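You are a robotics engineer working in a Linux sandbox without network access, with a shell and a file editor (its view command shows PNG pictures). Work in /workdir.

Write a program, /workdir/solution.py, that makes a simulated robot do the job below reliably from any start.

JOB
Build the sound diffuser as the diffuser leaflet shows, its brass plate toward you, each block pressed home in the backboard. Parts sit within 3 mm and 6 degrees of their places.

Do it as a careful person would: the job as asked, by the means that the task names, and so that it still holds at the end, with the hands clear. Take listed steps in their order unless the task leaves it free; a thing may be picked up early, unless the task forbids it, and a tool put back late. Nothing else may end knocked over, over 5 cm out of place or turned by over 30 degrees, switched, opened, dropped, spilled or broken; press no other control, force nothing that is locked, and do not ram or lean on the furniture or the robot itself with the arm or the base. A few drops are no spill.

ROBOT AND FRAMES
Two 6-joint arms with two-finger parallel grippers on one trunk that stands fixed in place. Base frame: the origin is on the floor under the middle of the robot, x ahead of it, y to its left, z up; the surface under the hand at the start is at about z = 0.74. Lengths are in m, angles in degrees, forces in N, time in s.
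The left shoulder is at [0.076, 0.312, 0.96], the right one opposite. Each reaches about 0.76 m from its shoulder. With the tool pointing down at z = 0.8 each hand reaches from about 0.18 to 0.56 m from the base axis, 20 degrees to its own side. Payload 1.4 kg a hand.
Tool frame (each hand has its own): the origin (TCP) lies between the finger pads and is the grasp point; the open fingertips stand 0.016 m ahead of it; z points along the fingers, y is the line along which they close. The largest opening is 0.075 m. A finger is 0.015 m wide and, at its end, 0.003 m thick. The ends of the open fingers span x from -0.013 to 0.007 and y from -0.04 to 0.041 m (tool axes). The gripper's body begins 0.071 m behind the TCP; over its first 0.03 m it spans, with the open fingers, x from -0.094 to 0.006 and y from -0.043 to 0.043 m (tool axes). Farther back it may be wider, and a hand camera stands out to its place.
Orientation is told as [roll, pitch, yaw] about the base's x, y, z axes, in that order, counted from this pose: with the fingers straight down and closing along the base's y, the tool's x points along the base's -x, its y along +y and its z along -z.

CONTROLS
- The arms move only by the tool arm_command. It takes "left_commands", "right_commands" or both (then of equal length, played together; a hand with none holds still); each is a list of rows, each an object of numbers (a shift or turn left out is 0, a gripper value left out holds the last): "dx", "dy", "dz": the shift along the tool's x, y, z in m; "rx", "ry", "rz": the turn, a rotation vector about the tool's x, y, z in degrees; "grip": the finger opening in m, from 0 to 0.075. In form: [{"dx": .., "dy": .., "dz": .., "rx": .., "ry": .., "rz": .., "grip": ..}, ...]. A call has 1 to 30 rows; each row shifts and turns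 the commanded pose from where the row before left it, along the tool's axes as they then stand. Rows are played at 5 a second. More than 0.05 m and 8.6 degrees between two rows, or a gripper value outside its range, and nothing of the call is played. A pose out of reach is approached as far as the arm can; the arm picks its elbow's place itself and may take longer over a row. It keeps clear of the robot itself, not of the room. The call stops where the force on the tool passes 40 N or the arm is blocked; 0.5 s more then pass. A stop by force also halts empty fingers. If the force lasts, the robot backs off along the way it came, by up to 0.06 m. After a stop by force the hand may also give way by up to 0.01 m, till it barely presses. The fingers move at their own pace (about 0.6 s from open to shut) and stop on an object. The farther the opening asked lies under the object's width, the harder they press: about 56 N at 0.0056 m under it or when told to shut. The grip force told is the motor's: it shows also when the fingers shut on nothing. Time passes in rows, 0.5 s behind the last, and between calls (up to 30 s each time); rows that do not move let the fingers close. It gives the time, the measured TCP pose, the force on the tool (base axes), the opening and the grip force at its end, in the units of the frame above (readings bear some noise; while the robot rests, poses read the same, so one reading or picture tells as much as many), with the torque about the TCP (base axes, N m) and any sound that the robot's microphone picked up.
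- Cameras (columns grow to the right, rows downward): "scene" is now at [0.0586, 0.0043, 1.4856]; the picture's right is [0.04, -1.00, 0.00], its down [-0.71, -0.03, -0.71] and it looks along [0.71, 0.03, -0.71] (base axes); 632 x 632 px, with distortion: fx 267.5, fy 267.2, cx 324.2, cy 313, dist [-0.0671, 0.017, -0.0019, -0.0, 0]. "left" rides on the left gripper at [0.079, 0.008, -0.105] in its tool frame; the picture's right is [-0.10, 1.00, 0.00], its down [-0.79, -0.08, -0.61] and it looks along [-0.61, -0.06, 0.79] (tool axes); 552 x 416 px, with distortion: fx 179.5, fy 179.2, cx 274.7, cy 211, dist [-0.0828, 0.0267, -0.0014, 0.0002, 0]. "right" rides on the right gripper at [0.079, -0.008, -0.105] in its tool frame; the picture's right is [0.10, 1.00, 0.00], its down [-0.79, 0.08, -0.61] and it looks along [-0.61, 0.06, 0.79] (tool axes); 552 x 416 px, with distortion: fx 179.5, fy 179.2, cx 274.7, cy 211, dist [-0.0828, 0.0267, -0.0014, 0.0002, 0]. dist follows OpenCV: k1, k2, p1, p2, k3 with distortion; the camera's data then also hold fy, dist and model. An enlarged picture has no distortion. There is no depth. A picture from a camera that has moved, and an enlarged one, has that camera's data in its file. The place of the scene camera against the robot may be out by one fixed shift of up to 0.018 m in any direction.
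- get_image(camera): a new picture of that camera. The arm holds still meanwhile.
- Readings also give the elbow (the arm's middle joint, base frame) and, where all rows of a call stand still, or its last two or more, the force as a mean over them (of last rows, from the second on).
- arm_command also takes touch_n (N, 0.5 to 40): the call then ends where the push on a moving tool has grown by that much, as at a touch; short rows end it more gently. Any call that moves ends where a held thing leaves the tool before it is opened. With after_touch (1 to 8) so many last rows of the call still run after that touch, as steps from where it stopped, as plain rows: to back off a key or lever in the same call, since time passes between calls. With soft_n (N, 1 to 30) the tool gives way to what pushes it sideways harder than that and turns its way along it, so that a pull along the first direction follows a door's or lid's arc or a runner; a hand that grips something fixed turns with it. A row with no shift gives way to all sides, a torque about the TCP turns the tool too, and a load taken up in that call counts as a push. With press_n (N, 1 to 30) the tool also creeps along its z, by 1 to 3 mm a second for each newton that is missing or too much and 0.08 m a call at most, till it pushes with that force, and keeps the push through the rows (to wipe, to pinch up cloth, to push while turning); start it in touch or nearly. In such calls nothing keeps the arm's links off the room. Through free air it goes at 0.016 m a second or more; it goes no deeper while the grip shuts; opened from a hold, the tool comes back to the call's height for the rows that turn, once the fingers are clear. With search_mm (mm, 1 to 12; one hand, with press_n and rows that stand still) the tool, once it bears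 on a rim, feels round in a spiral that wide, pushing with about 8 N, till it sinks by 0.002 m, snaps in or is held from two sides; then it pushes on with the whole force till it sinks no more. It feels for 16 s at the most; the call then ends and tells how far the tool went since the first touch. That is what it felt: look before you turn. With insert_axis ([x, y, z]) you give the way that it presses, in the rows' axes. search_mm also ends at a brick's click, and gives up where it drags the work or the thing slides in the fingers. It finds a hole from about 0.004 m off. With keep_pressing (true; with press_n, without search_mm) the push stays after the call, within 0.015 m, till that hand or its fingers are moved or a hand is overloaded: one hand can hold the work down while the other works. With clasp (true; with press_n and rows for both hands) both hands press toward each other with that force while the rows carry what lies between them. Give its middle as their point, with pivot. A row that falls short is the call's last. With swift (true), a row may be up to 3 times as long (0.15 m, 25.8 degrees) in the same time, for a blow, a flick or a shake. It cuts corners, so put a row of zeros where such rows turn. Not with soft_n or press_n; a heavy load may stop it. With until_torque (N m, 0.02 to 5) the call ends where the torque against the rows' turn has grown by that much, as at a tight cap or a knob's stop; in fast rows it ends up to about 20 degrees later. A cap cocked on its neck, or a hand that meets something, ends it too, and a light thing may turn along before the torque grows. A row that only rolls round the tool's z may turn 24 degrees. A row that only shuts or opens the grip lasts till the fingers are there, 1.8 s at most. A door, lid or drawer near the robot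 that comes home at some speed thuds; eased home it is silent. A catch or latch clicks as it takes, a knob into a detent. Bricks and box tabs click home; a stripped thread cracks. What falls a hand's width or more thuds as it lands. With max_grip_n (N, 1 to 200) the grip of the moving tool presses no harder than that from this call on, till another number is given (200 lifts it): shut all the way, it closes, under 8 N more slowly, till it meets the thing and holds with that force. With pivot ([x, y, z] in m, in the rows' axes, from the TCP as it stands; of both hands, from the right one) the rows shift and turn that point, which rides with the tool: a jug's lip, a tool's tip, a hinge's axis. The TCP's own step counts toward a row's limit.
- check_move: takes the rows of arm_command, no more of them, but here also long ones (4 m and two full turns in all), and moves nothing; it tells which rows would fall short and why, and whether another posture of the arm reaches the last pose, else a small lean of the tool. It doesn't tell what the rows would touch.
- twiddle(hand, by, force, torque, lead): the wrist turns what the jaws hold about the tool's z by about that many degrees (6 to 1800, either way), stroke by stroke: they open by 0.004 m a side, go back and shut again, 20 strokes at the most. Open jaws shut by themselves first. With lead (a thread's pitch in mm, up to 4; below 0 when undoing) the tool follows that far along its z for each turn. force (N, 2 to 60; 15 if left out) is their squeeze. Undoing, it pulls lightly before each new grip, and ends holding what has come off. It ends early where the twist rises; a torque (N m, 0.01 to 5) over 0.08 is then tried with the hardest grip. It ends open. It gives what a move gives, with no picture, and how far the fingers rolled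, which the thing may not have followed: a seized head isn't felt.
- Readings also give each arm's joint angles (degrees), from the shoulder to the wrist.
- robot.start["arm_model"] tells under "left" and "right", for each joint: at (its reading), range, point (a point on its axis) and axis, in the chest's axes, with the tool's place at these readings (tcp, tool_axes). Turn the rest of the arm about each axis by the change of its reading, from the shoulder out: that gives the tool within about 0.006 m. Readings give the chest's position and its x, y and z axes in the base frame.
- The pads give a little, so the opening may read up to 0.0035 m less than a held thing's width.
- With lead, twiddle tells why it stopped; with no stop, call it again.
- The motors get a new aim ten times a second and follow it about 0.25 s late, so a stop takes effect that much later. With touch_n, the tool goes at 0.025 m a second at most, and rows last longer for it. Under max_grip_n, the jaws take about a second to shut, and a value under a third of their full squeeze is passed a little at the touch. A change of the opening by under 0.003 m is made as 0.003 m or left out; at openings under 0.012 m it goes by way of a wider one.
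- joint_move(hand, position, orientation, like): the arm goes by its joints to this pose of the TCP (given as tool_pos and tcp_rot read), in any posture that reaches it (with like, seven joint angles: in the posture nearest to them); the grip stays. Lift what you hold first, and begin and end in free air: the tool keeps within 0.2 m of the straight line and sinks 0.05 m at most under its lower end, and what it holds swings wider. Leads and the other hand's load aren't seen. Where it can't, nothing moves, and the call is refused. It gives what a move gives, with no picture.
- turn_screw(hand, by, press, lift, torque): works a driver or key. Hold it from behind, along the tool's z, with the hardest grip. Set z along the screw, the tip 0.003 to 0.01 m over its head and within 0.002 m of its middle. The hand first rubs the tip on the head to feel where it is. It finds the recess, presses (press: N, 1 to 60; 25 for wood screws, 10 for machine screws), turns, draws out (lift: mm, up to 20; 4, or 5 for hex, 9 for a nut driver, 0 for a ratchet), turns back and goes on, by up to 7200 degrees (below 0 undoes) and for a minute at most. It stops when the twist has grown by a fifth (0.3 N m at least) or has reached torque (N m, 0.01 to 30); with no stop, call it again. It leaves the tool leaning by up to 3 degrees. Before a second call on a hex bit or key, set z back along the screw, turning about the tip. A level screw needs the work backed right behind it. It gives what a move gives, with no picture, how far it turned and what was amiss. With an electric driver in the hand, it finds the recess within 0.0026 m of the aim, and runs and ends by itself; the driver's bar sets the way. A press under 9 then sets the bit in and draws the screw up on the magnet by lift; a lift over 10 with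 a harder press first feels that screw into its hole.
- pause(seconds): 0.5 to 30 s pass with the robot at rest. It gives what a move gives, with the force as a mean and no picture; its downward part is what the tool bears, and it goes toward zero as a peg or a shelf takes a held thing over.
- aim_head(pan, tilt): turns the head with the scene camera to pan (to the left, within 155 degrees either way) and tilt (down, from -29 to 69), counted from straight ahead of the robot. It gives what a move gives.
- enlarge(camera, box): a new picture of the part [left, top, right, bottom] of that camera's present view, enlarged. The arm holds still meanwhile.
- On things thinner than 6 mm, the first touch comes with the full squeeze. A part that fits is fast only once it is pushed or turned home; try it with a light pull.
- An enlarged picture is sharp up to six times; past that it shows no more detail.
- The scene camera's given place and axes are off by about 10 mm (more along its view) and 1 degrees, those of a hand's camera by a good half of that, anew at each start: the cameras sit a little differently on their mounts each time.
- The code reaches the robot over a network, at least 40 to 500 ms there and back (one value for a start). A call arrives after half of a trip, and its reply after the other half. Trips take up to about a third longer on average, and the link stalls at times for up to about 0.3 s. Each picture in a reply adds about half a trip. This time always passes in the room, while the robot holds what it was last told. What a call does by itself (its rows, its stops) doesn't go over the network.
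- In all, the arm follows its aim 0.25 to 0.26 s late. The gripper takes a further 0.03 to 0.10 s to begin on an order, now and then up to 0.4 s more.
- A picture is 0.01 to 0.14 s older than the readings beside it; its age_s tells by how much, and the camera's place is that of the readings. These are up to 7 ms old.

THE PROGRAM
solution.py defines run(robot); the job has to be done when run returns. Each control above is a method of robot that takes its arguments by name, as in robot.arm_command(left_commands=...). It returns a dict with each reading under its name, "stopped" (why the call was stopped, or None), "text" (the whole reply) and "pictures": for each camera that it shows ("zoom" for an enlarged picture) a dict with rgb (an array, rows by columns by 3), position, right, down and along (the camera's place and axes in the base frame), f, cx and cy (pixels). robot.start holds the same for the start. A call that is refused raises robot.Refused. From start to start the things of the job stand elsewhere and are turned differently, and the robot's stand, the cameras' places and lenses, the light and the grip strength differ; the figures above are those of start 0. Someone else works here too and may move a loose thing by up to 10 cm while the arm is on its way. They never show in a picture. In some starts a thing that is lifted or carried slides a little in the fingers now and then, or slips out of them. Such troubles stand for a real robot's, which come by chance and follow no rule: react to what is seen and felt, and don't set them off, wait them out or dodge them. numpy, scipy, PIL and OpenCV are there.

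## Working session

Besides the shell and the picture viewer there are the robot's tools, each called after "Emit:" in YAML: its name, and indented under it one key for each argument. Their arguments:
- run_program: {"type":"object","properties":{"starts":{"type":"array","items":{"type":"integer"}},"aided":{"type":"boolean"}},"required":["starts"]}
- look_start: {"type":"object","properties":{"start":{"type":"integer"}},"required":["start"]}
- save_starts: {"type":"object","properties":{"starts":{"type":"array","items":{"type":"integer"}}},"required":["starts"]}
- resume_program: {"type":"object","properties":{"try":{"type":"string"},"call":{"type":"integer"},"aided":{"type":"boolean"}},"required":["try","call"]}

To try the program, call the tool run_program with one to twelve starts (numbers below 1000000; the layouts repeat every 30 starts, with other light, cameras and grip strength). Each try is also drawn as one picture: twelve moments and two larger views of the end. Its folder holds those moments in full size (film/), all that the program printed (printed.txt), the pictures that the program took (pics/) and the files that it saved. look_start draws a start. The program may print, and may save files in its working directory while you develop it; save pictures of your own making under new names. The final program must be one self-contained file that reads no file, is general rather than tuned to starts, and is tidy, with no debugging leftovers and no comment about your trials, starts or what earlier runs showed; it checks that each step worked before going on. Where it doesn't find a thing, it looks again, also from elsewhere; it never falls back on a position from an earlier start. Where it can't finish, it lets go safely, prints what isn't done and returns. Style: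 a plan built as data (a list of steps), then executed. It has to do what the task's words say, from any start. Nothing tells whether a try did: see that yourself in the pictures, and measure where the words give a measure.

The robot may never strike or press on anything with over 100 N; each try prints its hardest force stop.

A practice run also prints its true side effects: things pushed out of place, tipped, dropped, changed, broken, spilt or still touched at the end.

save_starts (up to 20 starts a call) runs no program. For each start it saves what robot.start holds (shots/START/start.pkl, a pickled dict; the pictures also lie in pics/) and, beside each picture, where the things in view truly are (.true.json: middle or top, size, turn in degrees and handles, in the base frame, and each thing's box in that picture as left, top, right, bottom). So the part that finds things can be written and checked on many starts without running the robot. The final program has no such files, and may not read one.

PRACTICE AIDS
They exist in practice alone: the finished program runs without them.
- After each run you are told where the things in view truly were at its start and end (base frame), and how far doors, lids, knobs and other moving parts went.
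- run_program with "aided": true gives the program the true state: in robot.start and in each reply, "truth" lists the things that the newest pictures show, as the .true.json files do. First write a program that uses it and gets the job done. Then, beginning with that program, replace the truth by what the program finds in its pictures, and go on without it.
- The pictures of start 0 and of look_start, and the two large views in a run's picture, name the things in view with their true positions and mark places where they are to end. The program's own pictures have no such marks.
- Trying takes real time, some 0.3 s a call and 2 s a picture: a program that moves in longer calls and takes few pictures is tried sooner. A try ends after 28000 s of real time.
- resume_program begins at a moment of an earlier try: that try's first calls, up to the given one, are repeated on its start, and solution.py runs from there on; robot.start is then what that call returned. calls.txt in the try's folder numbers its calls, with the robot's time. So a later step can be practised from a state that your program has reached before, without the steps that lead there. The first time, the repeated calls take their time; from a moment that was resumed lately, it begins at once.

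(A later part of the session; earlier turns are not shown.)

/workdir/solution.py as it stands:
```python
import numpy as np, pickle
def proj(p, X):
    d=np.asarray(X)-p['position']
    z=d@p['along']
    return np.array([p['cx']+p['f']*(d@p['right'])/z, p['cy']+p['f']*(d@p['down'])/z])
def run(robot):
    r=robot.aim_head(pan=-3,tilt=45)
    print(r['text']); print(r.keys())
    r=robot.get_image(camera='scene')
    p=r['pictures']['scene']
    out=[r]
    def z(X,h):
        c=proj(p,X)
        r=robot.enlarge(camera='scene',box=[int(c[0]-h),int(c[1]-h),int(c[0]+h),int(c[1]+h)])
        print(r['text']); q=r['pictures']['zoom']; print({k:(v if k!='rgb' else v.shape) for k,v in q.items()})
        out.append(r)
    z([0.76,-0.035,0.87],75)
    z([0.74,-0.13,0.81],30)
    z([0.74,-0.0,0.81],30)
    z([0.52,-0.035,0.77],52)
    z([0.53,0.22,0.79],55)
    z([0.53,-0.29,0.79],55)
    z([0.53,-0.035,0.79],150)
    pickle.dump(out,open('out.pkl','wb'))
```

Emit:
run_program:
  starts: [0]
  aided: true

```text
start 0: the program ran to its end; ended at 2 s after 9 calls; force stops 0; side effects: none; picture: runs/004_start0/film.png
truly, at the start (base frame, m): short block middle [0.45, 0.22, 0.768], turned -93.0 degrees; tall block middle [0.61, -0.29, 0.793], turned -93.0 degrees; medium block middle [0.53, -0.215, 0.781], turned -91.0 degrees; tall block middle [0.51, 0.295, 0.793], turned -90.0 degrees; short block middle [0.45, -0.215, 0.768], turned -89.0 degrees; medium block middle [0.45, 0.145, 0.781], turned -83.0 degrees; extra tall block middle [0.53, 0.22, 0.806], turned -86.0 degrees; short block middle [0.53, 0.145, 0.768], turned -88.0 degrees; extra tall block middle [0.51, -0.365, 0.806], turned -83.0 degrees; tall block middle [0.45, -0.29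, 0.793], turned -94.0 degrees; short block middle [0.61, 0.145, 0.768], turned -95.0 degrees; extra tall block middle [0.61, 0.22, 0.806], turned -88.0 degrees; medium block middle [0.61, -0.215, 0.781], turned -96.0 degrees; tall block middle [0.53, -0.29, 0.793], turned -97.0 degrees; reel deck zero button middle [0.258, 0.625, 0.894], slid to -0.0 (shut 0.0, open 0.002); reel deck stop button middle [0.216, 0.625, 0.894], slid to -0.0 (shut 0.0, open 0.002)
truly, at the end (base frame, m): short block middle [0.45, 0.22, 0.768], turned -93.0 degrees; tall block middle [0.61, -0.29, 0.793], turned -93.0 degrees; medium block middle [0.53, -0.215, 0.781], turned -91.0 degrees; tall block middle [0.51, 0.295, 0.793], turned -90.0 degrees; short block middle [0.45, -0.215, 0.768], turned -89.0 degrees; medium block middle [0.45, 0.145, 0.781], turned -83.0 degrees; extra tall block middle [0.53, 0.22, 0.806], turned -86.0 degrees; short block middle [0.53, 0.145, 0.768], turned -88.0 degrees; extra tall block middle [0.51, -0.365, 0.806], turned -83.0 degrees; tall block middle [0.45, -0.29, 0.793], turned -94.0 degrees; short block middle [0.61, 0.145, 0.768], turned -95.0 degrees; extra tall block middle [0.61, 0.22, 0.806], turned -88.0 degrees; medium block middle [0.61, -0.215, 0.781], turned -96.0 degrees; tall block middle [0.53, -0.29, 0.793], turned -97.0 degrees; reel deck zero button middle [0.258, 0.625, 0.894], slid to -0.0 (shut 0.0, open 0.002); reel deck stop button middle [0.216, 0.625, 0.894], slid to -0.0 (shut 0.0, open 0.002)
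truly, parts that move: reel deck zero button slides from 0 (shut) to 2 (open) mm: -0 at the start, -0 to -0 on the way, -0 at the end; reel deck stop button slides from 0 (shut) to 2 (open) mm: -0 at the start, -0 to -0 on the way, -0 at the end
'left_tool_pos', 'left_tcp_rot', 'left_force', 'left_ft_torque', 'left_finger_gap', 'left_finger_force', 'left_joint angles', 'left_elbow', 'right_tool_pos', 'right_tcp_rot', 'right_force', 'right_ft_torque', 'right_finger_gap', 'right_finger_force', 'right_joint angles', 'right_elbow', 'chest position', 'chest axes', 'head pan, tilt', 'truth', 'pictures'])
4.16 times; it has an f, cx and cy of its own
{'position': array([ 0.0585, -0.0055,  1.4856]), 'right': array([-0.0523, -0.9986,  0.    ]), 'down': array([-0.7069,  0.037 , -0.7063]), 'along': array([ 0.7054, -0.0369, -0.7079]), 'f': 1114.1, 'cx': 325.2, 'cy': 391.8, 'age_s': 0.026, 'rgb': (632, 632, 3)}
10.48 times; it has an f, cx and cy of its own
{'position': array([ 0.0585, -0.0055,  1.4856]), 'right': array([-0.0523, -0.9986,  0.    ]), 'down': array([-0.7069,  0.037 , -0.7063]), 'along': array([ 0.7054, -0.037 , -0.7079]), 'f': 2803.9, 'cx': 65.2, 'cy': 346.9, 'age_s': 0.049, 'rgb': (632, 632, 3)}
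10.50 times; it has an f, cx and cy of its own
{'position': array([ 0.0585, -0.0055,  1.4856]), 'right': array([-0.0523, -0.9986,  0.    ]), 'down': array([-0.7069,  0.037 , -0.7063]), 'along': array([ 0.7054, -0.037 , -0.7079]), 'f': 2808.0, 'cx': 444.2, 'cy': 336.2, 'age_s': 0.039, 'rgb': (632, 632, 3)}
5.97 times; it has an f, cx and cy of its own
{'position': array([ 0.0585, -0.0055,  1.4856]), 'right': array([-0.0523, -0.9986,  0.    ]), 'down': array([-0.7069,  0.037 , -0.7063]), 'along': array([ 0.7054, -0.037 , -0.7079]), 'f': 1597.2, 'cx': 311.2, 'cy': -30.2, 'age_s': 0.029, 'rgb': (632, 632, 3)}
5.54 times; it has an f, cx and cy of its own
{'position': array([ 0.0585, -0.0055,  1.4856]), 'right': array([-0.0523, -0.9986,  0.    ]), 'down': array([-0.7069,  0.037 , -0.7063]), 'along': array([ 0.7054, -0.037 , -0.7079]), 'f': 1482.2, 'cx': 782.6, 'cy': 6.8, 'age_s': 0.052, 'rgb': (632, 632, 3)}
5.55 times; it has an f, cx and cy of its own
{'position': array([ 0.0585, -0.0055,  1.4856]), 'right': array([-0.0523, -0.9986,  0.    ]), 'down': array([-0.7069,  0.037 , -0.7063]), 'along': array([ 0.7054, -0.037 , -0.7079]), 'f': 1484.6, 'cx': -154.4, 'cy': 46.2, 'age_s': 0.031, 'rgb': (632, 632, 3)}
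2.00 times; it has an f, cx and cy of its own
{'position': array([ 0.0585, -0.0055,  1.4856]), 'right': array([-0.0523, -0.9986,  0.    ]), 'down': array([-0.7069,  0.037 , -0.7063]), 'along': array([ 0.7054, -0.037 , -0.7079]), 'f': 534.0, 'cx': 314.1, 'cy': 206.9, 'age_s': 0.054, 'rgb': (632, 632, 3)}
```

```bash
cd /workdir; ls -R runs/004_start0; cat runs/004_start0/calls.txt; head -40 runs/004_start0/printed.txt
```

```text
runs/004_start0:
calls.txt
film
film.png
out.pkl
pics
printed.txt
solution.py

runs/004_start0/film:
00_0s.png
01_0s.png
02_0s.png
03_1s.png
04_1s.png
05_1s.png
06_1s.png
07_1s.png
08_1s.png
09_2s.png
10_2s.png
11_2s.png

runs/004_start0/pics:
000_left.json
000_left.png
000_right.json
000_right.png
000_scene.json
000_scene.png
002_scene.json
002_scene.png
003_zoom.json
003_zoom.png
004_zoom.json
004_zoom.png
005_zoom.json
005_zoom.png
006_zoom.json
006_zoom.png
007_zoom.json
007_zoom.png
008_zoom.json
008_zoom.png
009_zoom.json
009_zoom.png
1 1.3 s aim_head
2 1.3 s get_image
3 1.4 s enlarge
4 1.5 s enlarge
5 1.6 s enlarge
6 1.7 s enlarge
7 1.8 s enlarge
8 1.8 s enlarge
9 1.9 s enlarge
time_s: 1.3
left_tool_pos: [0.2526, 0.476, 0.988]
left_tcp_rot: [0.4, 0.6, 0.6]
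left_force: [-0.6, -0.4, -0.3]
left_ft_torque: [-0.02, 0.01, -0.02]
left_finger_gap: 0.0749
left_finger_force: 0.0
left_joint angles: [-36.4, 5.2, 0.0, 97.4, 77.6, 90.6, -35.8]
left_elbow: [0.0949, 0.326, 1.223]
right_tool_pos: [0.2712, -0.4478, 1.0172]
right_tcp_rot: [-0.2, 0.6, -0.5]
right_force: [0.9, 0.0, -0.2]
right_ft_torque: [-0.02, -0.01, -0.03]
right_finger_gap: 0.0749
right_finger_force: 0.0
right_joint angles: [-29.9, 5.8, 0.0, 90.1, 84.5, 90.4, -29.4]
right_elbow: [0.1012, -0.3229, 1.223]
chest position: [0.0001, -0.0001, 0.9599]
chest axes: [[1.0, 0.0, 0.0], [0.0, 1.0, 0.0], [0.0, 0.0, 1.0]]
head pan, tilt: [-3.0, 45.1]
dict_keys(['stopped', 'text', 'time_s', 'left_tool_pos', 'left_tcp_rot', 'left_force', 'left_ft_torque', 'left_finger_gap', 'left_finger_force', 'left_joint angles', 'left_elbow', 'right_tool_pos', 'right_tcp_rot', 'right_force', 'right_ft_torque', 'right_finger_gap', 'right_finger_force', 'right_joint angles', 'right_elbow', 'chest position', 'chest axes', 'head pan, tilt', 'truth', 'pictures'])
4.16 times; it has an f, cx and cy of its own
{'position': array([ 0.0585, -0.0055,  1.4856]), 'right': array([-0.0523, -0.9986,  0.    ]), 'down': array([-0.7069,  0.037 , -0.7063]), 'along': array([ 0.7054, -0.0369, -0.7079]), 'f': 1114.1, 'cx': 325.2, 'cy': 391.8, 'age_s': 0.026, 'rgb': (632, 632, 3)}
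10.48 times; it has an f, cx and cy of its own
{'position': array([ 0.0585, -0.0055,  1.4856]), 'right': array([-0.0523, -0.9986,  0.    ]), 'down': array([-0.7069,  0.037 , -0.7063]), 'along': array([ 0.7054, -0.037 , -0.7079]), 'f': 2803.9, 'cx': 65.2, 'cy': 346.9, 'age_s': 0.049, 'rgb': (632, 632, 3)}
10.50 times; it has an f, cx and cy of its own
{'position': array([ 0.0585, -0.0055,  1.4856]), 'right': array([-0.0523, -0.9986,  0.    ]), 'down': array([-0.7069,  0.037 , -0.7063]), 'along': array([ 0.7054, -0.037 , -0.7079]), 'f': 2808.0, 'cx': 444.2, 'cy': 336.2, 'age_s': 0.039, 'rgb': (632, 632, 3)}
5.97 times; it has an f, cx and cy of its own
{'position': array([ 0.0585, -0.0055,  1.4856]), 'right': array([-0.0523, -0.9986,  0.    ]), 'down': array([-0.7069,  0.037 , -0.7063]), 'along': array([ 0.7054, -0.037 , -0.7079]), 'f': 1597.2, 'cx': 311.2, 'cy': -30.2, 'age_s': 0.029, 'rgb': (632, 632, 3)}
5.54 times; it has an f, cx and cy of its own
{'position': array([ 0.0585, -0.0055,  1.4856]), 'right': array([-0.0523, -0.9986,  0.    ]), 'down': array([-0.7069,  0.037 , -0.7063]), 'along': array([ 0.7054, -0.037 , -0.7079]), 'f': 1482.2, 'cx': 782.6, 'cy': 6.8, 'age_s': 0.052, 'rgb': (632, 632, 3)}
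5.55 times; it has an f, cx and cy of its own
{'position': array([ 0.0585, -0.0055,  1.4856]), 'right': array([-0.0523, -0.9986,  0.    ]), 'down': array([-0.7069,  0.037 , -0.7063]), 'along': array([ 0.7054, -0.037 , -0.7079]), 'f': 1484.6, 'cx': -154.4, 'cy': 46.2, 'age_s': 0.031, 'rgb': (632, 632, 3)}
2.00 times; it has an f, cx and cy of its own
{'position': array([ 0.0585, -0.0055,  1.4856]), 'right': array([-0.0523, -0.9986,  0.    ]), 'down': array([-0.7069,  0.037 , -0.7063]), 'along': array([ 0.7054, -0.037 , -0.7079]), 'f': 534.0, 'cx': 314.1, 'cy': 206.9, 'age_s': 0.054, 'rgb': (632, 632, 3)}
```

View /workdir/runs/004_start0/pics/003_zoom.png

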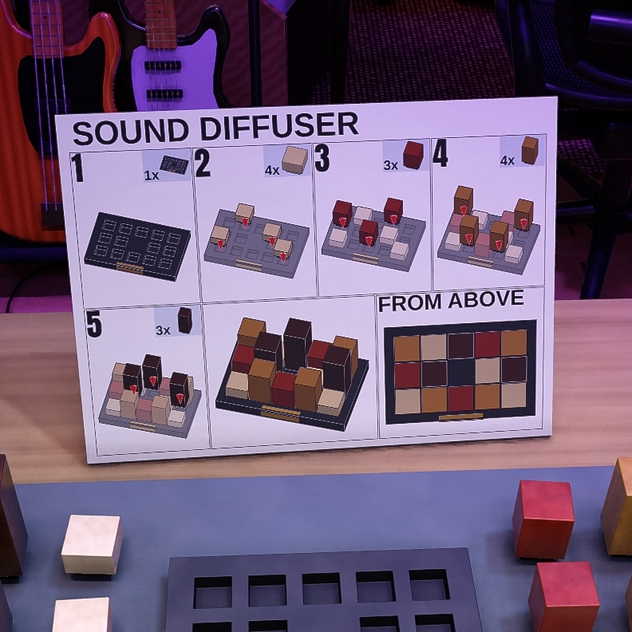

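View /workdir/runs/004_start0/pics/004_zoom.png

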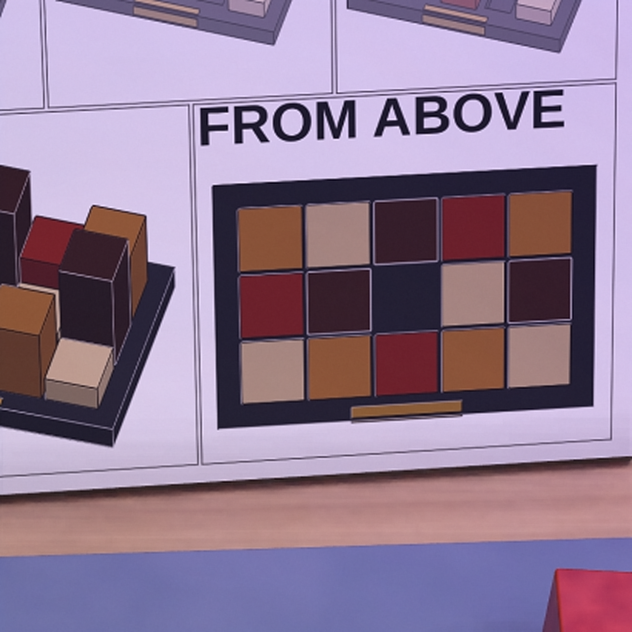

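View /workdir/runs/004_start0/pics/005_zoom.png

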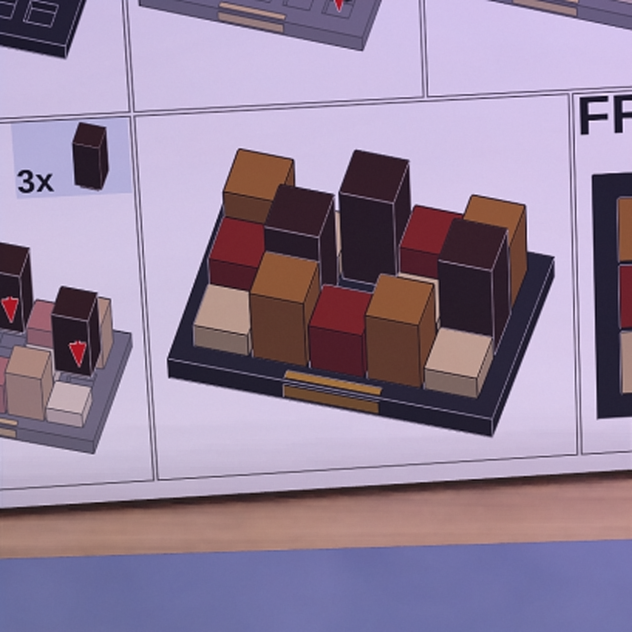

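View /workdir/runs/004_start0/pics/006_zoom.png

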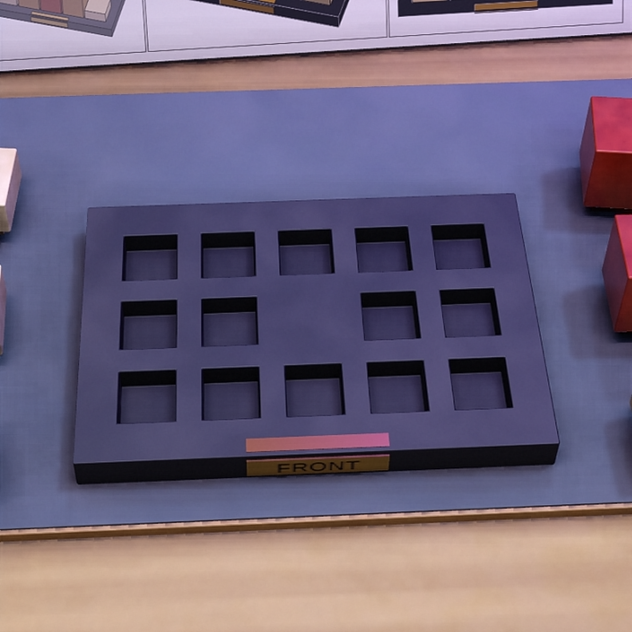

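View /workdir/runs/004_start0/pics/007_zoom.png

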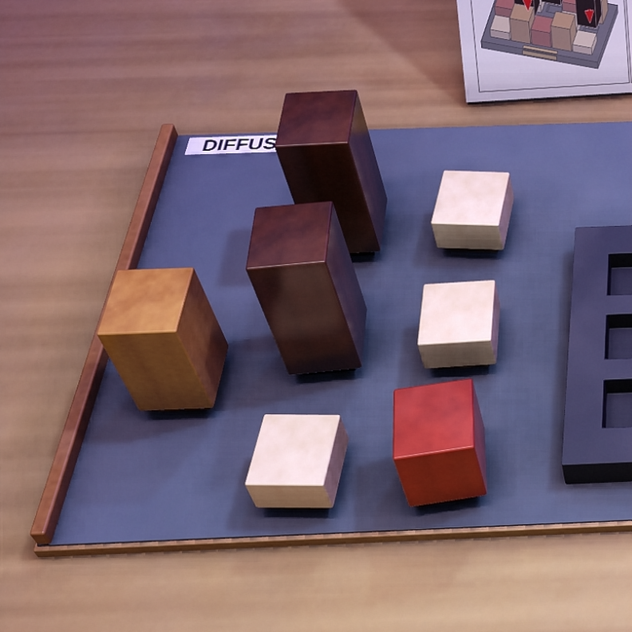

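View /workdir/runs/004_start0/film.png

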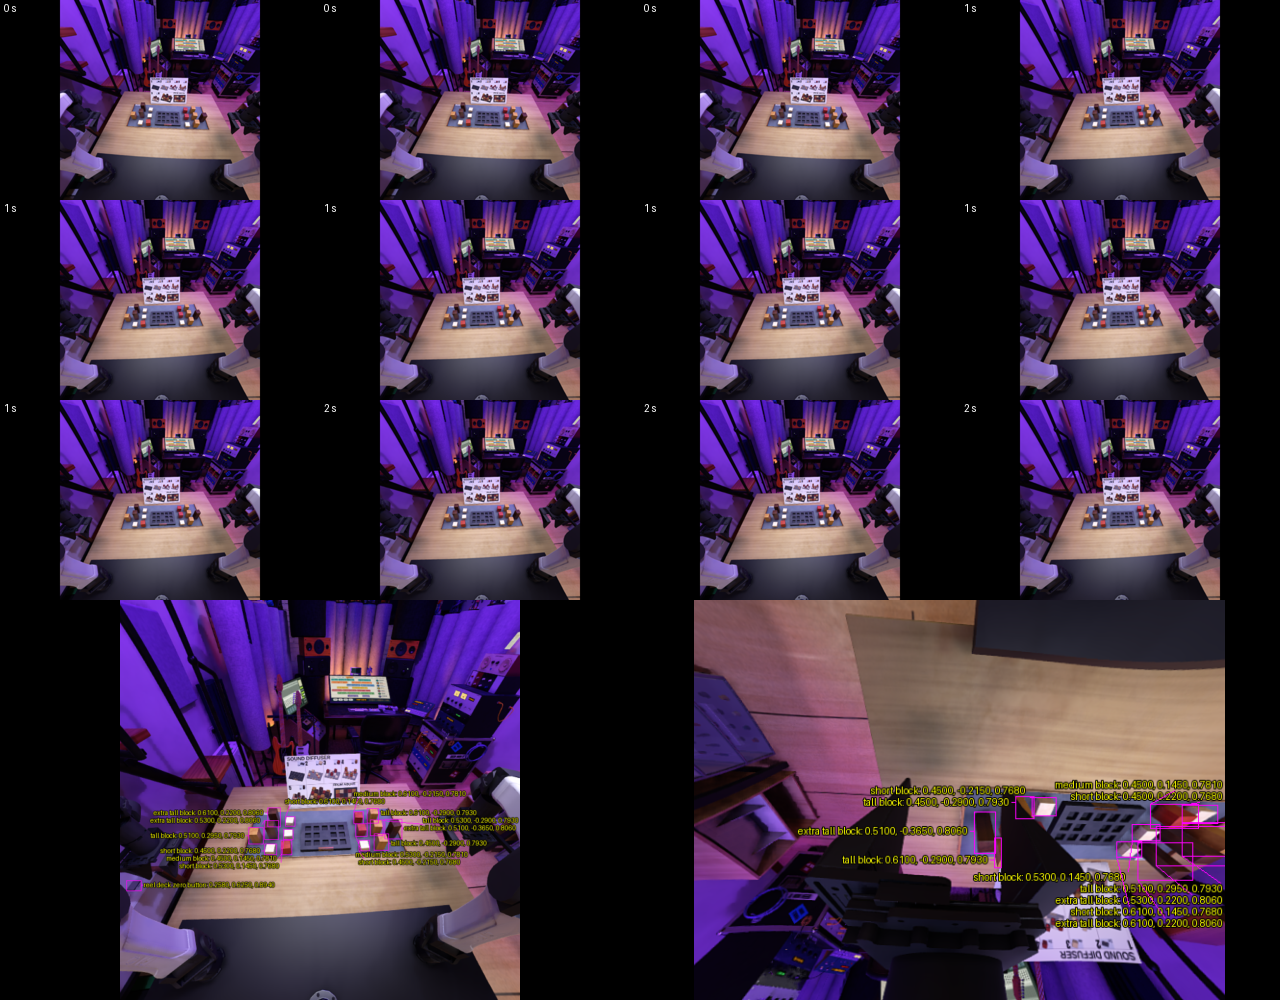

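```bash
mkdir -p /workdir/dev; cd /workdir/dev; cat > kin.py <<'EOF'
import numpy as np, pickle
from scipy.spatial.transform import Rotation as Rot
from scipy.optimize import least_squares
R0=np.diag([-1.,1,-1])
def rpy(a): return Rot.from_euler('xyz',a,degrees=True).as_matrix()@R0
class Arm:
    def __init__(s,m,chest):
        s.at=np.array(m['at']);s.rng=np.array(m['range']);s.pt=np.array(m['point'])+chest;s.ax=np.array(m['axis'])
        s.tcp=np.array(m['tcp'])+chest;s.R=np.array(m['tool_axes']).T
    def fk(s,q):
        R=np.eye(3);t=np.zeros(3)
        for i in range(7):
            if i==2: continue
            Ri=Rot.from_rotvec(s.ax[i]/np.linalg.norm(s.ax[i])*np.radians(q[i]-s.at[i])).as_matrix()
            t=t+R@(s.pt[i]-Ri@s.pt[i]);R=R@Ri
        return R@s.tcp+t,R@s.R
    def ik(s,p,R,q0=None):
        idx=[0,1,3,4,5,6]
        def f(x):
            q=np.zeros(7);q[idx]=x
            a,B=s.fk(q)
            return np.r_[a-p,0.2*Rot.from_matrix(B@R.T).as_rotvec()]
        x0=np.array([20,40,70,60,90,0.]) if q0 is None else np.array(q0)[idx]
        r=least_squares(f,x0,bounds=(s.rng[idx,0],s.rng[idx,1]))
        q=np.zeros(7);q[idx]=r.x
        return q,np.linalg.norm(r.fun)
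if __name__=='__main__':
    d=pickle.load(open('../shots/0/start.pkl','rb'))
    np.set_printoptions(precision=1,suppress=True,linewidth=150)
    A={h:Arm(d['arm_model'][h],np.array(d['chest position'])) for h in('left','right')}
    for h,p in [('left',(.61,.145,.778)),('left',(.61,.145,.9)),('left',(.61,.22,.855)),('left',(.61,.22,.95)),('left',(.53,.145,.778)),('left',(.45,.145,.8)),
       ('left',(.562,.049,.85)),('left',(.562,-.035,.87)),('left',(.52,-.077,.79)),('left',(.52,-.119,.87)),('left',(.562,-.119,.85)),('right',(.562,-.119,.85)),('right',(.562,.049,.85)),('right',(.562,.049,.95)),('right',(.61,-.29,.83))]:
        print(h,p)
        for t in (0,10,15,20,25,30,35,40,45):
            q,e=A[h].ik(np.array(p),rpy([0,-t,0]))
            if e<1e-4: print('   ',t,q)
EOF
python3 kin.py
```

```text
left (0.61, 0.145, 0.778)
    20 [16.2 80.1  0.  20.6 60.1 95.5 15.2]
    25 [16.6 67.5  0.  46.8 41.6 96.9 15.1]
    30 [17.1 61.5  0.  60.  29.6 98.4 14.9]
    35 [17.5 57.3  0.  70.1 18.8 99.9 14.5]
    40 [ 18.   54.3   0.   78.5   8.6 101.5  14. ]
    45 [ 18.5  52.2   0.   85.6  -1.3 103.   13.3]
left (0.61, 0.145, 0.9)
    30 [17.1 57.   0.  40.5 53.6 98.4 14.9]
    35 [17.5 49.6  0.  55.9 40.7 99.9 14.5]
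    40 [ 18.   44.5   0.   67.1  29.8 101.5  14. ]
    45 [ 18.5  40.7   0.   76.3  19.5 103.   13.3]
left (0.61, 0.22, 0.855)
    20 [ 8.5 68.9  0.  25.4 65.8 92.9  8. ]
    25 [ 8.7 57.5  0.  48.7 49.1 93.7  7.9]
    30 [ 9.  51.1  0.  61.9 37.3 94.5  7.8]
    35 [ 9.3 46.4  0.  72.3 26.7 95.3  7.6]
    40 [ 9.5 42.7  0.  81.  16.6 96.1  7.3]
    45 [ 9.8 39.9  0.  88.7  6.8 96.9  7. ]
left (0.61, 0.22, 0.95)
    30 [ 9.  52.5  0.  37.6 60.2 94.5  7.8]
    35 [ 9.3 44.1  0.  54.5 46.8 95.3  7.6]
    40 [ 9.5 38.4  0.  66.3 35.7 96.1  7.3]
    45 [ 9.8 34.   0.  76.  25.4 96.9  7. ]
left (0.53, 0.145, 0.778)
    10 [17.7 61.5  0.  56.8 52.2 93.  17.5]
    15 [18.3 56.   0.  67.7 42.1 94.7 17.7]
    20 [18.8 51.5  0.  76.9 32.6 96.3 17.8]
    25 [19.4 47.8  0.  85.  23.5 98.1 17.7]
    30 [20.  44.8  0.  92.2 14.5 99.9 17.5]
    35 [ 20.7  42.4   0.   98.8   5.5 101.7  17.2]
    40 [ 21.3  40.7   0.  104.9  -3.6 103.5  16.7]
    45 [ 22.   39.7   0.  110.3 -12.8 105.4  16. ]
left (0.45, 0.145, 0.8)
    0 [19.7 50.6  0.  73.4 56.  90.  19.7]
    10 [21.  41.6  0.  88.7 40.3 93.6 20.7]
    15 [21.7 37.8  0.  95.6 32.6 95.5 21. ]
    20 [ 22.5  34.4   0.  102.   25.   97.5  21.3]
    25 [ 23.3  31.5   0.  108.2  17.2  99.6  21.3]
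    30 [ 24.2  29.    0.  114.    9.3 101.8  21.3]
    35 [ 25.1  27.    0.  119.4   1.2 104.1  21. ]
    40 [ 26.1  25.7   0.  124.6  -7.3 106.4  20.5]
    45 [ 27.1  25.    0.  129.5 -16.1 108.8  19.9]
left (0.562, 0.049, 0.85)
    25 [ 28.   62.3   0.   40.3  55.  101.5  25.8]
    30 [ 28.8  55.3   0.   54.8  43.  103.9  25.4]
    35 [ 29.6  50.5   0.   65.5  32.7 106.4  24.9]
    40 [ 30.3  46.8   0.   74.3  23.  108.9  24.2]
    45 [ 31.1  44.    0.   81.9  13.6 111.4  23.1]
left (0.562, -0.035, 0.87)
    40 [ 38.   61.    0.   42.9  42.7 113.3  30.9]
    45 [ 38.9  55.6   0.   55.4  31.1 116.3  29.7]
left (0.52, -0.077, 0.79)
    30 [ 42.3  79.6   0.   20.3  56.9 109.6  38.2]
    35 [ 43.3  69.2   0.   42.9  40.9 113.1  37.6]
    40 [ 44.3  64.4   0.   54.3  30.3 116.7  36.8]
    45 [ 45.3  61.2   0.   62.9  20.8 120.2  35.5]
left (0.52, -0.119, 0.87)
    45 [ 48.3  71.8   0.   23.4  51.2 121.9  38.4]
left (0.562, -0.119, 0.85)
right (0.562, -0.119, 0.85)
    15 [19.9 68.4  0.  27.1 70.4 95.1 19.2]
    20 [20.4 57.6  0.  48.3 55.2 96.9 19.3]
    25 [21.  51.3  0.  61.  44.1 98.7 19.2]
    30 [ 21.6  46.5   0.   71.1  34.2 100.6  19. ]
    35 [ 22.3  42.6   0.   79.7  24.7 102.6  18.5]
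    40 [ 22.9  39.6   0.   87.4  15.4 104.5  17.9]
    45 [ 23.6  37.2   0.   94.2   6.1 106.4  17.1]
right (0.562, 0.049, 0.85)
    40 [ 39.2  65.5   0.   38.6  42.8 114.   32. ]
    45 [ 40.1  59.7   0.   52.2  30.7 117.1  30.7]
right (0.562, 0.049, 0.95)
right (0.61, -0.29, 0.83)
    20 [ 1.1 63.8  0.  41.2 55.  90.4  1. ]
    25 [ 1.1 56.2  0.  56.8 42.  90.5  1. ]
    30 [ 1.2 50.8  0.  68.3 30.9 90.6  1. ]
    35 [ 1.2 46.7  0.  77.7 20.6 90.7  1. ]
    40 [ 1.2 43.5  0.  85.9 10.6 90.8  0.9]
    45 [ 1.3 41.1  0.  93.1  0.8 90.9  0.9]
```

```bash
cd /workdir; cat > dev/explib.py <<'EOF'
import numpy as np, pickle, time
from scipy.spatial.transform import Rotation as Rot
np.set_printoptions(precision=4,suppress=True,linewidth=170)
R0=np.diag([-1.,1,-1])
def rpy(a): return Rot.from_euler('xyz',a,degrees=True).as_matrix()@R0
def proj(p, X):
    d=np.asarray(X)-p['position']
    z=d@p['along']
    return np.array([p['cx']+p['f']*(d@p['right'])/z, p['cy']+p['f']*(d@p['down'])/z])
def rows_between(p0,Ra,p1,Rb,step=0.03,astep=6,grip=None,n=None):
    rv=Rot.from_matrix(Ra.T@Rb).as_rotvec()
    if n is None: n=max(1,int(np.ceil(max(np.linalg.norm(p1-p0)/step,np.degrees(np.linalg.norm(rv))/astep))))
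    out=[];R=Ra
    for i in range(n):
        d=R.T@(p1-p0)/n;r=np.degrees(rv)/n
        row=dict(dx=d[0],dy=d[1],dz=d[2],rx=r[0],ry=r[1],rz=r[2])
        row={k:float(v) for k,v in row.items()}
        if grip is not None: row['grip']=grip
        out.append(row);R=R@Rot.from_rotvec(rv/n).as_matrix()
    return out
class H:
    def __init__(s,robot,h,log):
        s.robot=robot;s.h=h;s.r=robot.start;s.p,s.R=s.pose();s.log=log
    def pose(s): return np.array(s.r[s.h+'_tool_pos']),rpy(s.r[s.h+'_tcp_rot'])
    def show(s,tag=''):
        r=s.r;h=s.h
        print(tag,'t',r['time_s'],'cmd',s.p,'pos',r[h+'_tool_pos'],r[h+'_tcp_rot'],'F',r[h+'_force'],'q',r[h+'_joint angles'],'gap',r[h+'_finger_gap'],r[h+'_finger_force'],r['stopped'],list(r.get('pictures',{})))
    def go(s,p,a=None,grip=None,n=None,step=0.03,tag='',**kw):
        p=np.array(p,float);R=s.R if a is None else rpy(a)
        rows=rows_between(s.p,s.R,p,R,grip=grip,n=n,step=step)
        s.r=s.robot.arm_command(**{s.h+'_commands':rows},**kw)
        s.p,s.R=p,R
        s.log.append(('go',s.h,p,R,{k:v for k,v in s.r.items() if k!='pictures'}))
        s.show(tag)
        return s.r
def zoom(robot,cam,p,X,h,log):
    c=proj(p,X)
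    r=robot.enlarge(camera=cam,box=[int(c[0]-h),int(c[1]-h),int(c[0]+h),int(c[1]+h)])
    log.append(('zoom',cam,r));return r
EOF
cat > dev/e1.py <<'EOF'
def run(robot):
    log=[]
    robot.aim_head(pan=0,tilt=50)
    sc=robot.get_image(camera='scene')['pictures']['scene']
    L=H(robot,'left',log)
    r=L.go([0.35,0.25,0.98],[0,-25,0]); print(r['text'])
    L.go([0.45,0.22,0.90],[0,-25,0])
    for i in range(3): L.go(L.p,tag='still')
    for ax in range(3):
      for sg in (1,-1):
        for i in range(6):
            d=np.zeros(3);d[ax]=0.002*sg
            L.go(L.p+d,tag=f'ax{ax}')
    zoom(robot,'scene',sc,[0.40,0.22,0.94],80,log)
    r=robot.get_image(camera='left');log.append(('img','left',r))
    r=robot.enlarge(camera='left',box=[170,100,400,330]);log.append(('zoom','left',r))
    print(r['text'],r['pictures']['zoom']['rgb'].shape)
    L.go([0.42,0.0,0.90],[0,-25,0],grip=0.04)
    zoom(robot,'scene',sc,[0.38,0.0,0.94],80,log)
    r=robot.get_image(camera='left');log.append(('img','left',r))
    r=robot.enlarge(camera='left',box=[170,100,400,330]);log.append(('zoom','left',r))
    Rr=H(robot,'right',log)
    Rr.go([0.30,-0.30,0.93],[60,0,0])
    r=robot.get_image(camera='right');log.append(('img','right',r))
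    pickle.dump(log,open('log.pkl','wb'))
EOF
cat dev/explib.py dev/e1.py > solution.py
```

```text
(no output)
```

Emit:
run_program:
  starts: [0]
  aided: true

```text
start 0: the program ran to its end; ended at 41 s after 52 calls; force stops 0; side effects: none; picture: runs/005_start0/film.png
truly, at the start (base frame, m): short block middle [0.45, 0.22, 0.768], turned -93.0 degrees; tall block middle [0.61, -0.29, 0.793], turned -93.0 degrees; medium block middle [0.53, -0.215, 0.781], turned -91.0 degrees; tall block middle [0.51, 0.295, 0.793], turned -90.0 degrees; short block middle [0.45, -0.215, 0.768], turned -89.0 degrees; medium block middle [0.45, 0.145, 0.781], turned -83.0 degrees; extra tall block middle [0.53, 0.22, 0.806], turned -86.0 degrees; short block middle [0.53, 0.145, 0.768], turned -88.0 degrees; extra tall block middle [0.51, -0.365, 0.806], turned -83.0 degrees; tall block middle [0.45, -0.29, 0.793], turned -94.0 degrees; short block middle [0.61, 0.145, 0.768], turned -95.0 degrees; extra tall block middle [0.61, 0.22, 0.806], turned -88.0 degrees; medium block middle [0.61, -0.215, 0.781], turned -96.0 degrees; tall block middle [0.53, -0.29, 0.793], turned -97.0 degrees; reel deck zero button middle [0.258, 0.625, 0.894], slid to -0.0 (shut 0.0, open 0.002); reel deck stop button middle [0.216, 0.625, 0.894], slid to -0.0 (shut 0.0, open 0.002)
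truly, at the end (base frame, m): short block middle [0.45, 0.22, 0.768], turned -93.0 degrees; tall block middle [0.61, -0.29, 0.793], turned -93.0 degrees; medium block middle [0.53, -0.215, 0.781], turned -91.0 degrees; tall block middle [0.51, 0.295, 0.793], turned -90.0 degrees; short block middle [0.45, -0.215, 0.768], turned -89.0 degrees; medium block middle [0.45, 0.145, 0.781], turned -83.0 degrees; extra tall block middle [0.53, 0.22, 0.806], turned -86.0 degrees; short block middle [0.53, 0.145, 0.768], turned -88.0 degrees; extra tall block middle [0.51, -0.365, 0.806], turned -83.0 degrees; tall block middle [0.45, -0.29, 0.793], turned -94.0 degrees; short block middle [0.61, 0.145, 0.768], turned -95.0 degrees; extra tall block middle [0.61, 0.22, 0.806], turned -88.0 degrees; medium block middle [0.61, -0.215, 0.781], turned -96.0 degrees; tall block middle [0.53, -0.29, 0.793], turned -97.0 degrees; diffuser backboard middle [0.52, -0.035, 0.761], turned -90.0 degrees; diffuser tray middle [0.56, -0.035, 0.751], turned -90.0 degrees
truly, parts that move: reel deck zero button slides from 0 (shut) to 2 (open) mm: -0 at the start, -0 to -0 on the way, -0 at the end; reel deck stop button slides from 0 (shut) to 2 (open) mm: -0 at the start, -0 to -0 on the way, -0 at the end
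.6, 0.3] q [12.0, 18.0, 0.0, 104.0, 34.9, 94.5, 10.6] gap 0.0749 0.0 None []
ax2 t 26.7 cmd [0.45  0.22  0.902] pos [0.4479, 0.2224, 0.894] [-0.1, -23.5, -0.4] F [1.1, 0.0, -1.6] q [12.1, 18.0, 0.0, 104.0, 34.9, 94.5, 10.7] gap 0.0749 0.1 None []
ax2 t 27.5 cmd [0.45  0.22  0.904] pos [0.4479, 0.2223, 0.8942] [-0.1, -23.5, -0.4] F [0.4, 1.0, -0.9] q [12.1, 18.0, 0.0, 104.0, 34.9, 94.5, 10.7] gap 0.0749 0.0 None []
ax2 t 28.2 cmd [0.45  0.22  0.906] pos [0.4476, 0.2213, 0.8942] [-0.1, -23.5, -0.5] F [0.2, 1.0, -1.2] q [12.2, 18.0, 0.0, 104.0, 34.9, 94.6, 10.8] gap 0.0749 0.1 None []
ax2 t 29.0 cmd [0.45  0.22  0.908] pos [0.4467, 0.2214, 0.8942] [0.0, -23.2, -0.5] F [0.4, 0.7, -1.1] q [12.2, 17.9, 0.0, 104.0, 35.3, 94.6, 10.8] gap 0.0749 0.2 None []
ax2 t 29.8 cmd [0.45 0.22 0.91] pos [0.4461, 0.2214, 0.895] [0.0, -23.1, -0.5] F [0.2, 1.0, -0.7] q [12.2, 17.9, 0.0, 103.8, 35.7, 94.6, 10.8] gap 0.0749 0.0 None []
ax2 t 30.5 cmd [0.45  0.22  0.912] pos [0.4455, 0.2215, 0.8974] [0.0, -23.1, -0.5] F [-0.5, 0.4, -2.0] q [12.2, 17.7, 0.0, 103.6, 36.1, 94.6, 10.8] gap 0.0749 0.3 None []
ax2 t 31.3 cmd [0.45 0.22 0.91] pos [0.4455, 0.2215, 0.898] [0.0, -23.1, -0.5] F [-0.6, 0.1, -0.4] q [12.3, 17.6, 0.0, 103.5, 36.2, 94.6, 10.8] gap 0.0749 0.1 None []
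ax2 t 32.1 cmd [0.45  0.22  0.908] pos [0.4456, 0.2216, 0.898] [0.0, -23.2, -0.5] F [0.8, 0.9, -0.9] q [12.2, 17.6, 0.0, 103.5, 36.2, 94.6, 10.8] gap 0.0749 0.1 None []
ax2 t 32.8 cmd [0.45  0.22  0.906] pos [0.4456, 0.2216, 0.898] [0.0, -23.2, -0.5] F [1.5, 0.5, -0.2] q [12.2, 17.6, 0.0, 103.5, 36.1, 94.6, 10.8] gap 0.0749 0.1 None []
ax2 t 33.6 cmd [0.45  0.22  0.904] pos [0.4457, 0.2215, 0.8979] [0.0, -23.2, -0.5] F [1.2, -0.7, 0.2] q [12.3, 17.6, 0.0, 103.5, 36.1, 94.6, 10.8] gap 0.0749 0.2 None []
ax2 t 34.4 cmd [0.45  0.22  0.902] pos [0.4469, 0.221, 0.8979] [-0.1, -23.5, -0.5] F [1.5, 0.1, -0.2] q [12.3, 17.6, 0.0, 103.5, 35.8, 94.6, 10.8] gap 0.0749 0.1 None []
ax2 t 35.1 cmd [0.45 0.22 0.9 ] pos [0.4488, 0.2205, 0.8984] [-0.2, -23.9, -0.5] F [2.2, 0.4, 1.1] q [12.3, 17.6, 0.0, 103.5, 35.3, 94.6, 10.8] gap 0.0749 0.0 None []
1.71 times; it has an f, cx and cy of its own (417, 552, 3)
 t 37.8 cmd [0.42 0.   0.9 ] pos [0.4208, -0.0021, 0.9053] [-1.9, -25.8, -0.7] F [-1.3, 1.6, -0.6] q [42.1, 33.6, 0.0, 78.6, 46.7, 105.2, 38.1] gap 0.04 0.0 None []
 t 40.8 cmd [ 0.3  -0.3   0.93] pos [0.298, -0.3059, 0.9318] [57.5, 0.6, 0.4] F [0.5, -0.1, 0.1] q [-27.2, 26.7, 0.0, 104.2, 85.3, 41.9, -43.9] gap 0.0749 0.1 None []
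```

```bash
cd /workdir; cut -c1-170 runs/005_start0/printed.txt | head -56; ls runs/005_start0/pics
```

```text
 t 3.7 cmd [0.35 0.25 0.98] pos [0.3454, 0.2513, 0.9808] [-0.3, -23.4, -1.9] F [0.8, -0.7, 0.6] q [10.3, -8.2, 0.0, 112.5, 52.5, 93.0, 7.7] gap 0.0749 0.2 None []
time_s: 3.7
left_tool_pos: [0.3454, 0.2513, 0.9808]
left_tcp_rot: [-0.3, -23.4, -1.9]
left_force: [0.8, -0.7, 0.6]
left_ft_torque: [0.03, 0.04, -0.01]
left_finger_gap: 0.0749
left_finger_force: 0.2
left_joint angles: [10.3, -8.2, 0.0, 112.5, 52.5, 93.0, 7.7]
left_elbow: [0.0431, 0.303, 1.221]
right_tool_pos: [0.2712, -0.4478, 1.0172]
right_tcp_rot: [-0.2, 0.6, -0.5]
right_force: [-0.2, -0.3, -0.1]
right_ft_torque: [0.01, 0.03, 0.02]
right_finger_gap: 0.0749
right_finger_force: 0.0
right_joint angles: [-29.9, 5.8, 0.0, 90.1, 84.5, 90.4, -29.4]
right_elbow: [0.1012, -0.3229, 1.223]
left joints allow a turn about the tool's z of: [130.0, -110.0]
chest position: [0.0001, -0.0001, 0.9599]
chest axes: [[1.0, 0.0, 0.0], [0.0, 1.0, 0.0], [0.0, 0.0, 1.0]]
head pan, tilt: [-0.1, 50.1]
 t 5.3 cmd [0.45 0.22 0.9 ] pos [0.4382, 0.2238, 0.8985] [-0.1, -23.2, -0.5] F [-0.9, 0.4, -1.3] q [12.1, 15.9, 0.0, 105.6, 35.7, 94.5, 10.7] gap 0.0749 0.0 None []
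still t 6.0 cmd [0.45 0.22 0.9 ] pos [0.441, 0.2229, 0.8997] [-0.2, -23.8, -0.4] F [-1.7, 0.9, -0.9] q [12.2, 15.9, 0.0, 105.4, 35.3, 94.5, 10.7] gap 0.0749 0.1 None []
still t 6.8 cmd [0.45 0.22 0.9 ] pos [0.4411, 0.2228, 0.8998] [-0.2, -23.8, -0.4] F [-2.3, 0.9, -0.2] q [12.2, 15.9, 0.0, 105.4, 35.3, 94.5, 10.7] gap 0.0749 0.1 None []
still t 7.6 cmd [0.45 0.22 0.9 ] pos [0.4411, 0.2228, 0.8998] [-0.2, -23.8, -0.5] F [-1.7, -0.3, -0.6] q [12.2, 16.0, 0.0, 105.4, 35.3, 94.5, 10.7] gap 0.0749 0.2 None []
ax0 t 8.4 cmd [0.452 0.22  0.9  ] pos [0.4445, 0.2222, 0.9014] [-0.3, -24.2, -0.4] F [-1.5, 0.5, -0.2] q [12.2, 16.2, 0.0, 104.7, 35.2, 94.5, 10.7] gap 0.0749 0.2 None []
ax0 t 9.1 cmd [0.454 0.22  0.9  ] pos [0.4457, 0.2219, 0.9003] [-0.2, -24.1, -0.4] F [-2.4, 1.0, -0.1] q [12.2, 16.7, 0.0, 104.4, 35.2, 94.5, 10.7] gap 0.0749 0.0 None []
ax0 t 9.9 cmd [0.456 0.22  0.9  ] pos [0.4494, 0.2213, 0.902] [-0.3, -24.5, -0.4] F [-1.5, 0.2, -0.2] q [12.2, 17.0, 0.0, 103.7, 35.2, 94.5, 10.7] gap 0.0749 0.0 None []
ax0 t 10.7 cmd [0.458 0.22  0.9  ] pos [0.4517, 0.2209, 0.9024] [-0.4, -24.7, -0.4] F [-1.7, 0.0, -1.1] q [12.1, 17.3, 0.0, 103.2, 35.2, 94.5, 10.7] gap 0.0749 0.0 None [
ax0 t 11.4 cmd [0.46 0.22 0.9 ] pos [0.4535, 0.2205, 0.9013] [-0.4, -24.6, -0.4] F [-2.1, 1.0, -1.2] q [12.1, 17.8, 0.0, 102.8, 35.2, 94.5, 10.7] gap 0.0749 0.1 None []
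ax0 t 12.2 cmd [0.462 0.22  0.9  ] pos [0.4558, 0.2205, 0.9014] [-0.4, -24.7, -0.3] F [-1.6, 0.1, -1.4] q [12.1, 18.2, 0.0, 102.3, 35.2, 94.5, 10.7] gap 0.0749 0.1 None [
ax0 t 12.9 cmd [0.46 0.22 0.9 ] pos [0.4568, 0.2199, 0.9019] [-0.4, -24.8, -0.3] F [-1.1, 1.0, 0.1] q [12.1, 18.3, 0.0, 102.1, 35.2, 94.5, 10.7] gap 0.0749 0.1 None []
ax0 t 13.7 cmd [0.458 0.22  0.9  ] pos [0.4568, 0.2198, 0.902] [-0.4, -24.9, -0.4] F [-0.5, 0.6, 0.6] q [12.1, 18.3, 0.0, 102.1, 35.2, 94.5, 10.7] gap 0.0749 0.2 None []
ax0 t 14.5 cmd [0.456 0.22  0.9  ] pos [0.4567, 0.2196, 0.9022] [-0.4, -24.9, -0.4] F [1.1, -1.0, 0.3] q [12.2, 18.3, 0.0, 102.1, 35.2, 94.5, 10.7] gap 0.0749 0.0 None []
ax0 t 15.2 cmd [0.454 0.22  0.9  ] pos [0.4551, 0.2201, 0.9007] [-0.4, -24.6, -0.4] F [1.4, -0.7, 0.2] q [12.2, 18.2, 0.0, 102.4, 35.2, 94.5, 10.7] gap 0.0749 0.0 None []
ax0 t 16.0 cmd [0.452 0.22  0.9  ] pos [0.4528, 0.2203, 0.8985] [-0.3, -24.2, -0.4] F [1.7, 0.2, -0.3] q [12.2, 18.2, 0.0, 102.8, 35.2, 94.5, 10.7] gap 0.0749 0.1 None []
ax0 t 16.8 cmd [0.45 0.22 0.9 ] pos [0.4507, 0.2207, 0.8968] [-0.2, -23.8, -0.5] F [1.4, -0.3, 0.1] q [12.2, 18.2, 0.0, 103.2, 35.2, 94.5, 10.8] gap 0.0749 0.0 None []
ax1 t 17.5 cmd [0.45  0.222 0.9  ] pos [0.4491, 0.2213, 0.8951] [-0.1, -23.5, -0.5] F [1.8, 0.2, -0.3] q [12.2, 18.2, 0.0, 103.5, 35.2, 94.5, 10.7] gap 0.0749 0.1 None []
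ax1 t 18.3 cmd [0.45  0.224 0.9  ] pos [0.4492, 0.2222, 0.8948] [-0.1, -23.5, -0.4] F [1.5, -0.5, 0.6] q [12.0, 18.2, 0.0, 103.6, 35.1, 94.5, 10.7] gap 0.0749 0.1 None []
ax1 t 19.0 cmd [0.45  0.226 0.9  ] pos [0.4491, 0.2231, 0.8947] [-0.1, -23.5, -0.3] F [2.7, -0.9, 0.1] q [11.9, 18.1, 0.0, 103.6, 35.1, 94.5, 10.7] gap 0.0749 0.0 None []
ax1 t 19.8 cmd [0.45  0.228 0.9  ] pos [0.4483, 0.2238, 0.8935] [-0.1, -23.4, -0.2] F [2.9, -0.2, 0.8] q [11.8, 18.1, 0.0, 103.9, 35.0, 94.5, 10.6] gap 0.0749 0.0 None []
ax1 t 20.6 cmd [0.45 0.23 0.9 ] pos [0.4486, 0.2266, 0.8938] [-0.1, -23.4, 0.1] F [2.4, -0.8, 0.3] q [11.4, 18.1, 0.0, 103.9, 35.0, 94.5, 10.6] gap 0.0749 0.1 None []
ax1 t 21.3 cmd [0.45  0.232 0.9  ] pos [0.4492, 0.2292, 0.8936] [0.0, -23.4, 0.2] F [1.5, -0.9, 0.1] q [11.1, 18.0, 0.0, 104.0, 34.9, 94.5, 10.3] gap 0.0749 0.0 None []
ax1 t 22.1 cmd [0.45 0.23 0.9 ] pos [0.4493, 0.229, 0.894] [0.0, -23.5, 0.2] F [1.5, 0.0, -0.1] q [11.1, 18.0, 0.0, 104.0, 34.9, 94.5, 10.3] gap 0.0749 0.1 None []
ax1 t 22.8 cmd [0.45  0.228 0.9  ] pos [0.4487, 0.2282, 0.8938] [0.0, -23.5, 0.0] F [2.8, -0.4, 0.8] q [11.2, 18.0, 0.0, 104.0, 34.9, 94.5, 10.4] gap 0.0749 0.0 None []
ax1 t 23.6 cmd [0.45  0.226 0.9  ] pos [0.4488, 0.2271, 0.8939] [0.0, -23.5, 0.0] F [2.5, -0.3, -0.4] q [11.3, 18.0, 0.0, 104.1, 34.9, 94.5, 10.4] gap 0.0749 0.1 None []
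ax1 t 24.4 cmd [0.45  0.224 0.9  ] pos [0.4487, 0.2266, 0.8939] [0.0, -23.5, -0.1] F [1.6, 0.3, 0.7] q [11.4, 18.0, 0.0, 104.0, 34.9, 94.5, 10.4] gap 0.0749 0.0 None []
ax1 t 25.2 cmd [0.45  0.222 0.9  ] pos [0.4485, 0.2247, 0.8939] [0.0, -23.5, -0.3] F [0.8, -0.6, -1.1] q [11.7, 18.0, 0.0, 104.0, 34.9, 94.5, 10.5] gap 0.0749 0.0 None []
ax1 t 26.0 cmd [0.45 0.22 0.9 ] pos [0.4479, 0.2226, 0.8939] [0.0, -23.5, -0.5] F [1.4, 0.6, 0.3] q [12.0, 18.0, 0.0, 104.0, 34.9, 94.5, 10.6] gap 0.0749 0.0 None []
ax2 t 26.7 cmd [0.45  0.22  0.902] pos [0.4479, 0.2224, 0.894] [-0.1, -23.5, -0.4] F [1.1, 0.0, -1.6] q [12.1, 18.0, 0.0, 104.0, 34.9, 94.5, 10.7] gap 0.0749 0.1 None []
ax2 t 27.5 cmd [0.45  0.22  0.904] pos [0.4479, 0.2223, 0.8942] [-0.1, -23.5, -0.4] F [0.4, 1.0, -0.9] q [12.1, 18.0, 0.0, 104.0, 34.9, 94.5, 10.7] gap 0.0749 0.0 None []
ax2 t 28.2 cmd [0.45  0.22  0.906] pos [0.4476, 0.2213, 0.8942] [-0.1, -23.5, -0.5] F [0.2, 1.0, -1.2] q [12.2, 18.0, 0.0, 104.0, 34.9, 94.6, 10.8] gap 0.0749 0.1 None []
ax2 t 29.0 cmd [0.45  0.22  0.908] pos [0.4467, 0.2214, 0.8942] [0.0, -23.2, -0.5] F [0.4, 0.7, -1.1] q [12.2, 17.9, 0.0, 104.0, 35.3, 94.6, 10.8] gap 0.0749 0.2 None []
ax2 t 29.8 cmd [0.45 0.22 0.91] pos [0.4461, 0.2214, 0.895] [0.0, -23.1, -0.5] F [0.2, 1.0, -0.7] q [12.2, 17.9, 0.0, 103.8, 35.7, 94.6, 10.8] gap 0.0749 0.0 None []
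ax2 t 30.5 cmd [0.45  0.22  0.912] pos [0.4455, 0.2215, 0.8974] [0.0, -23.1, -0.5] F [-0.5, 0.4, -2.0] q [12.2, 17.7, 0.0, 103.6, 36.1, 94.6, 10.8] gap 0.0749 0.3 None []
000_left.json
000_left.png
000_right.json
000_right.png
000_scene.json
000_scene.png
002_scene.json
002_scene.png
050_zoom.json
050_zoom.png
051_left.json
051_left.png
052_zoom.json
052_zoom.png
054_zoom.json
054_zoom.png
055_left.json
055_left.png
056_zoom.json
056_zoom.png
059_right.json
059_right.png
```

```bash
cd /workdir; cat > dev/mont.py <<'EOF'
import sys
from PIL import Image
out=sys.argv[1];cols=int(sys.argv[2]);fs=sys.argv[3:]
ims=[Image.open(f).convert('RGB') for f in fs]
w=max(i.width for i in ims);rows=[ims[i:i+cols] for i in range(0,len(ims),cols)]
H=[max(i.height for i in r) for r in rows]
W=Image.new('RGB',(w*cols,sum(H)));y=0
for r,h in zip(rows,H):
    for k,i in enumerate(r): W.paste(i,(k*w,y))
    y+=h
W.save(out)
EOF
P=runs/005_start0/pics; python3 dev/mont.py pics/m.png 2 $P/050_zoom.png $P/054_zoom.png $P/051_left.png $P/055_left.png $P/052_zoom.png $P/056_zoom.png
```

```text
(no output)
```

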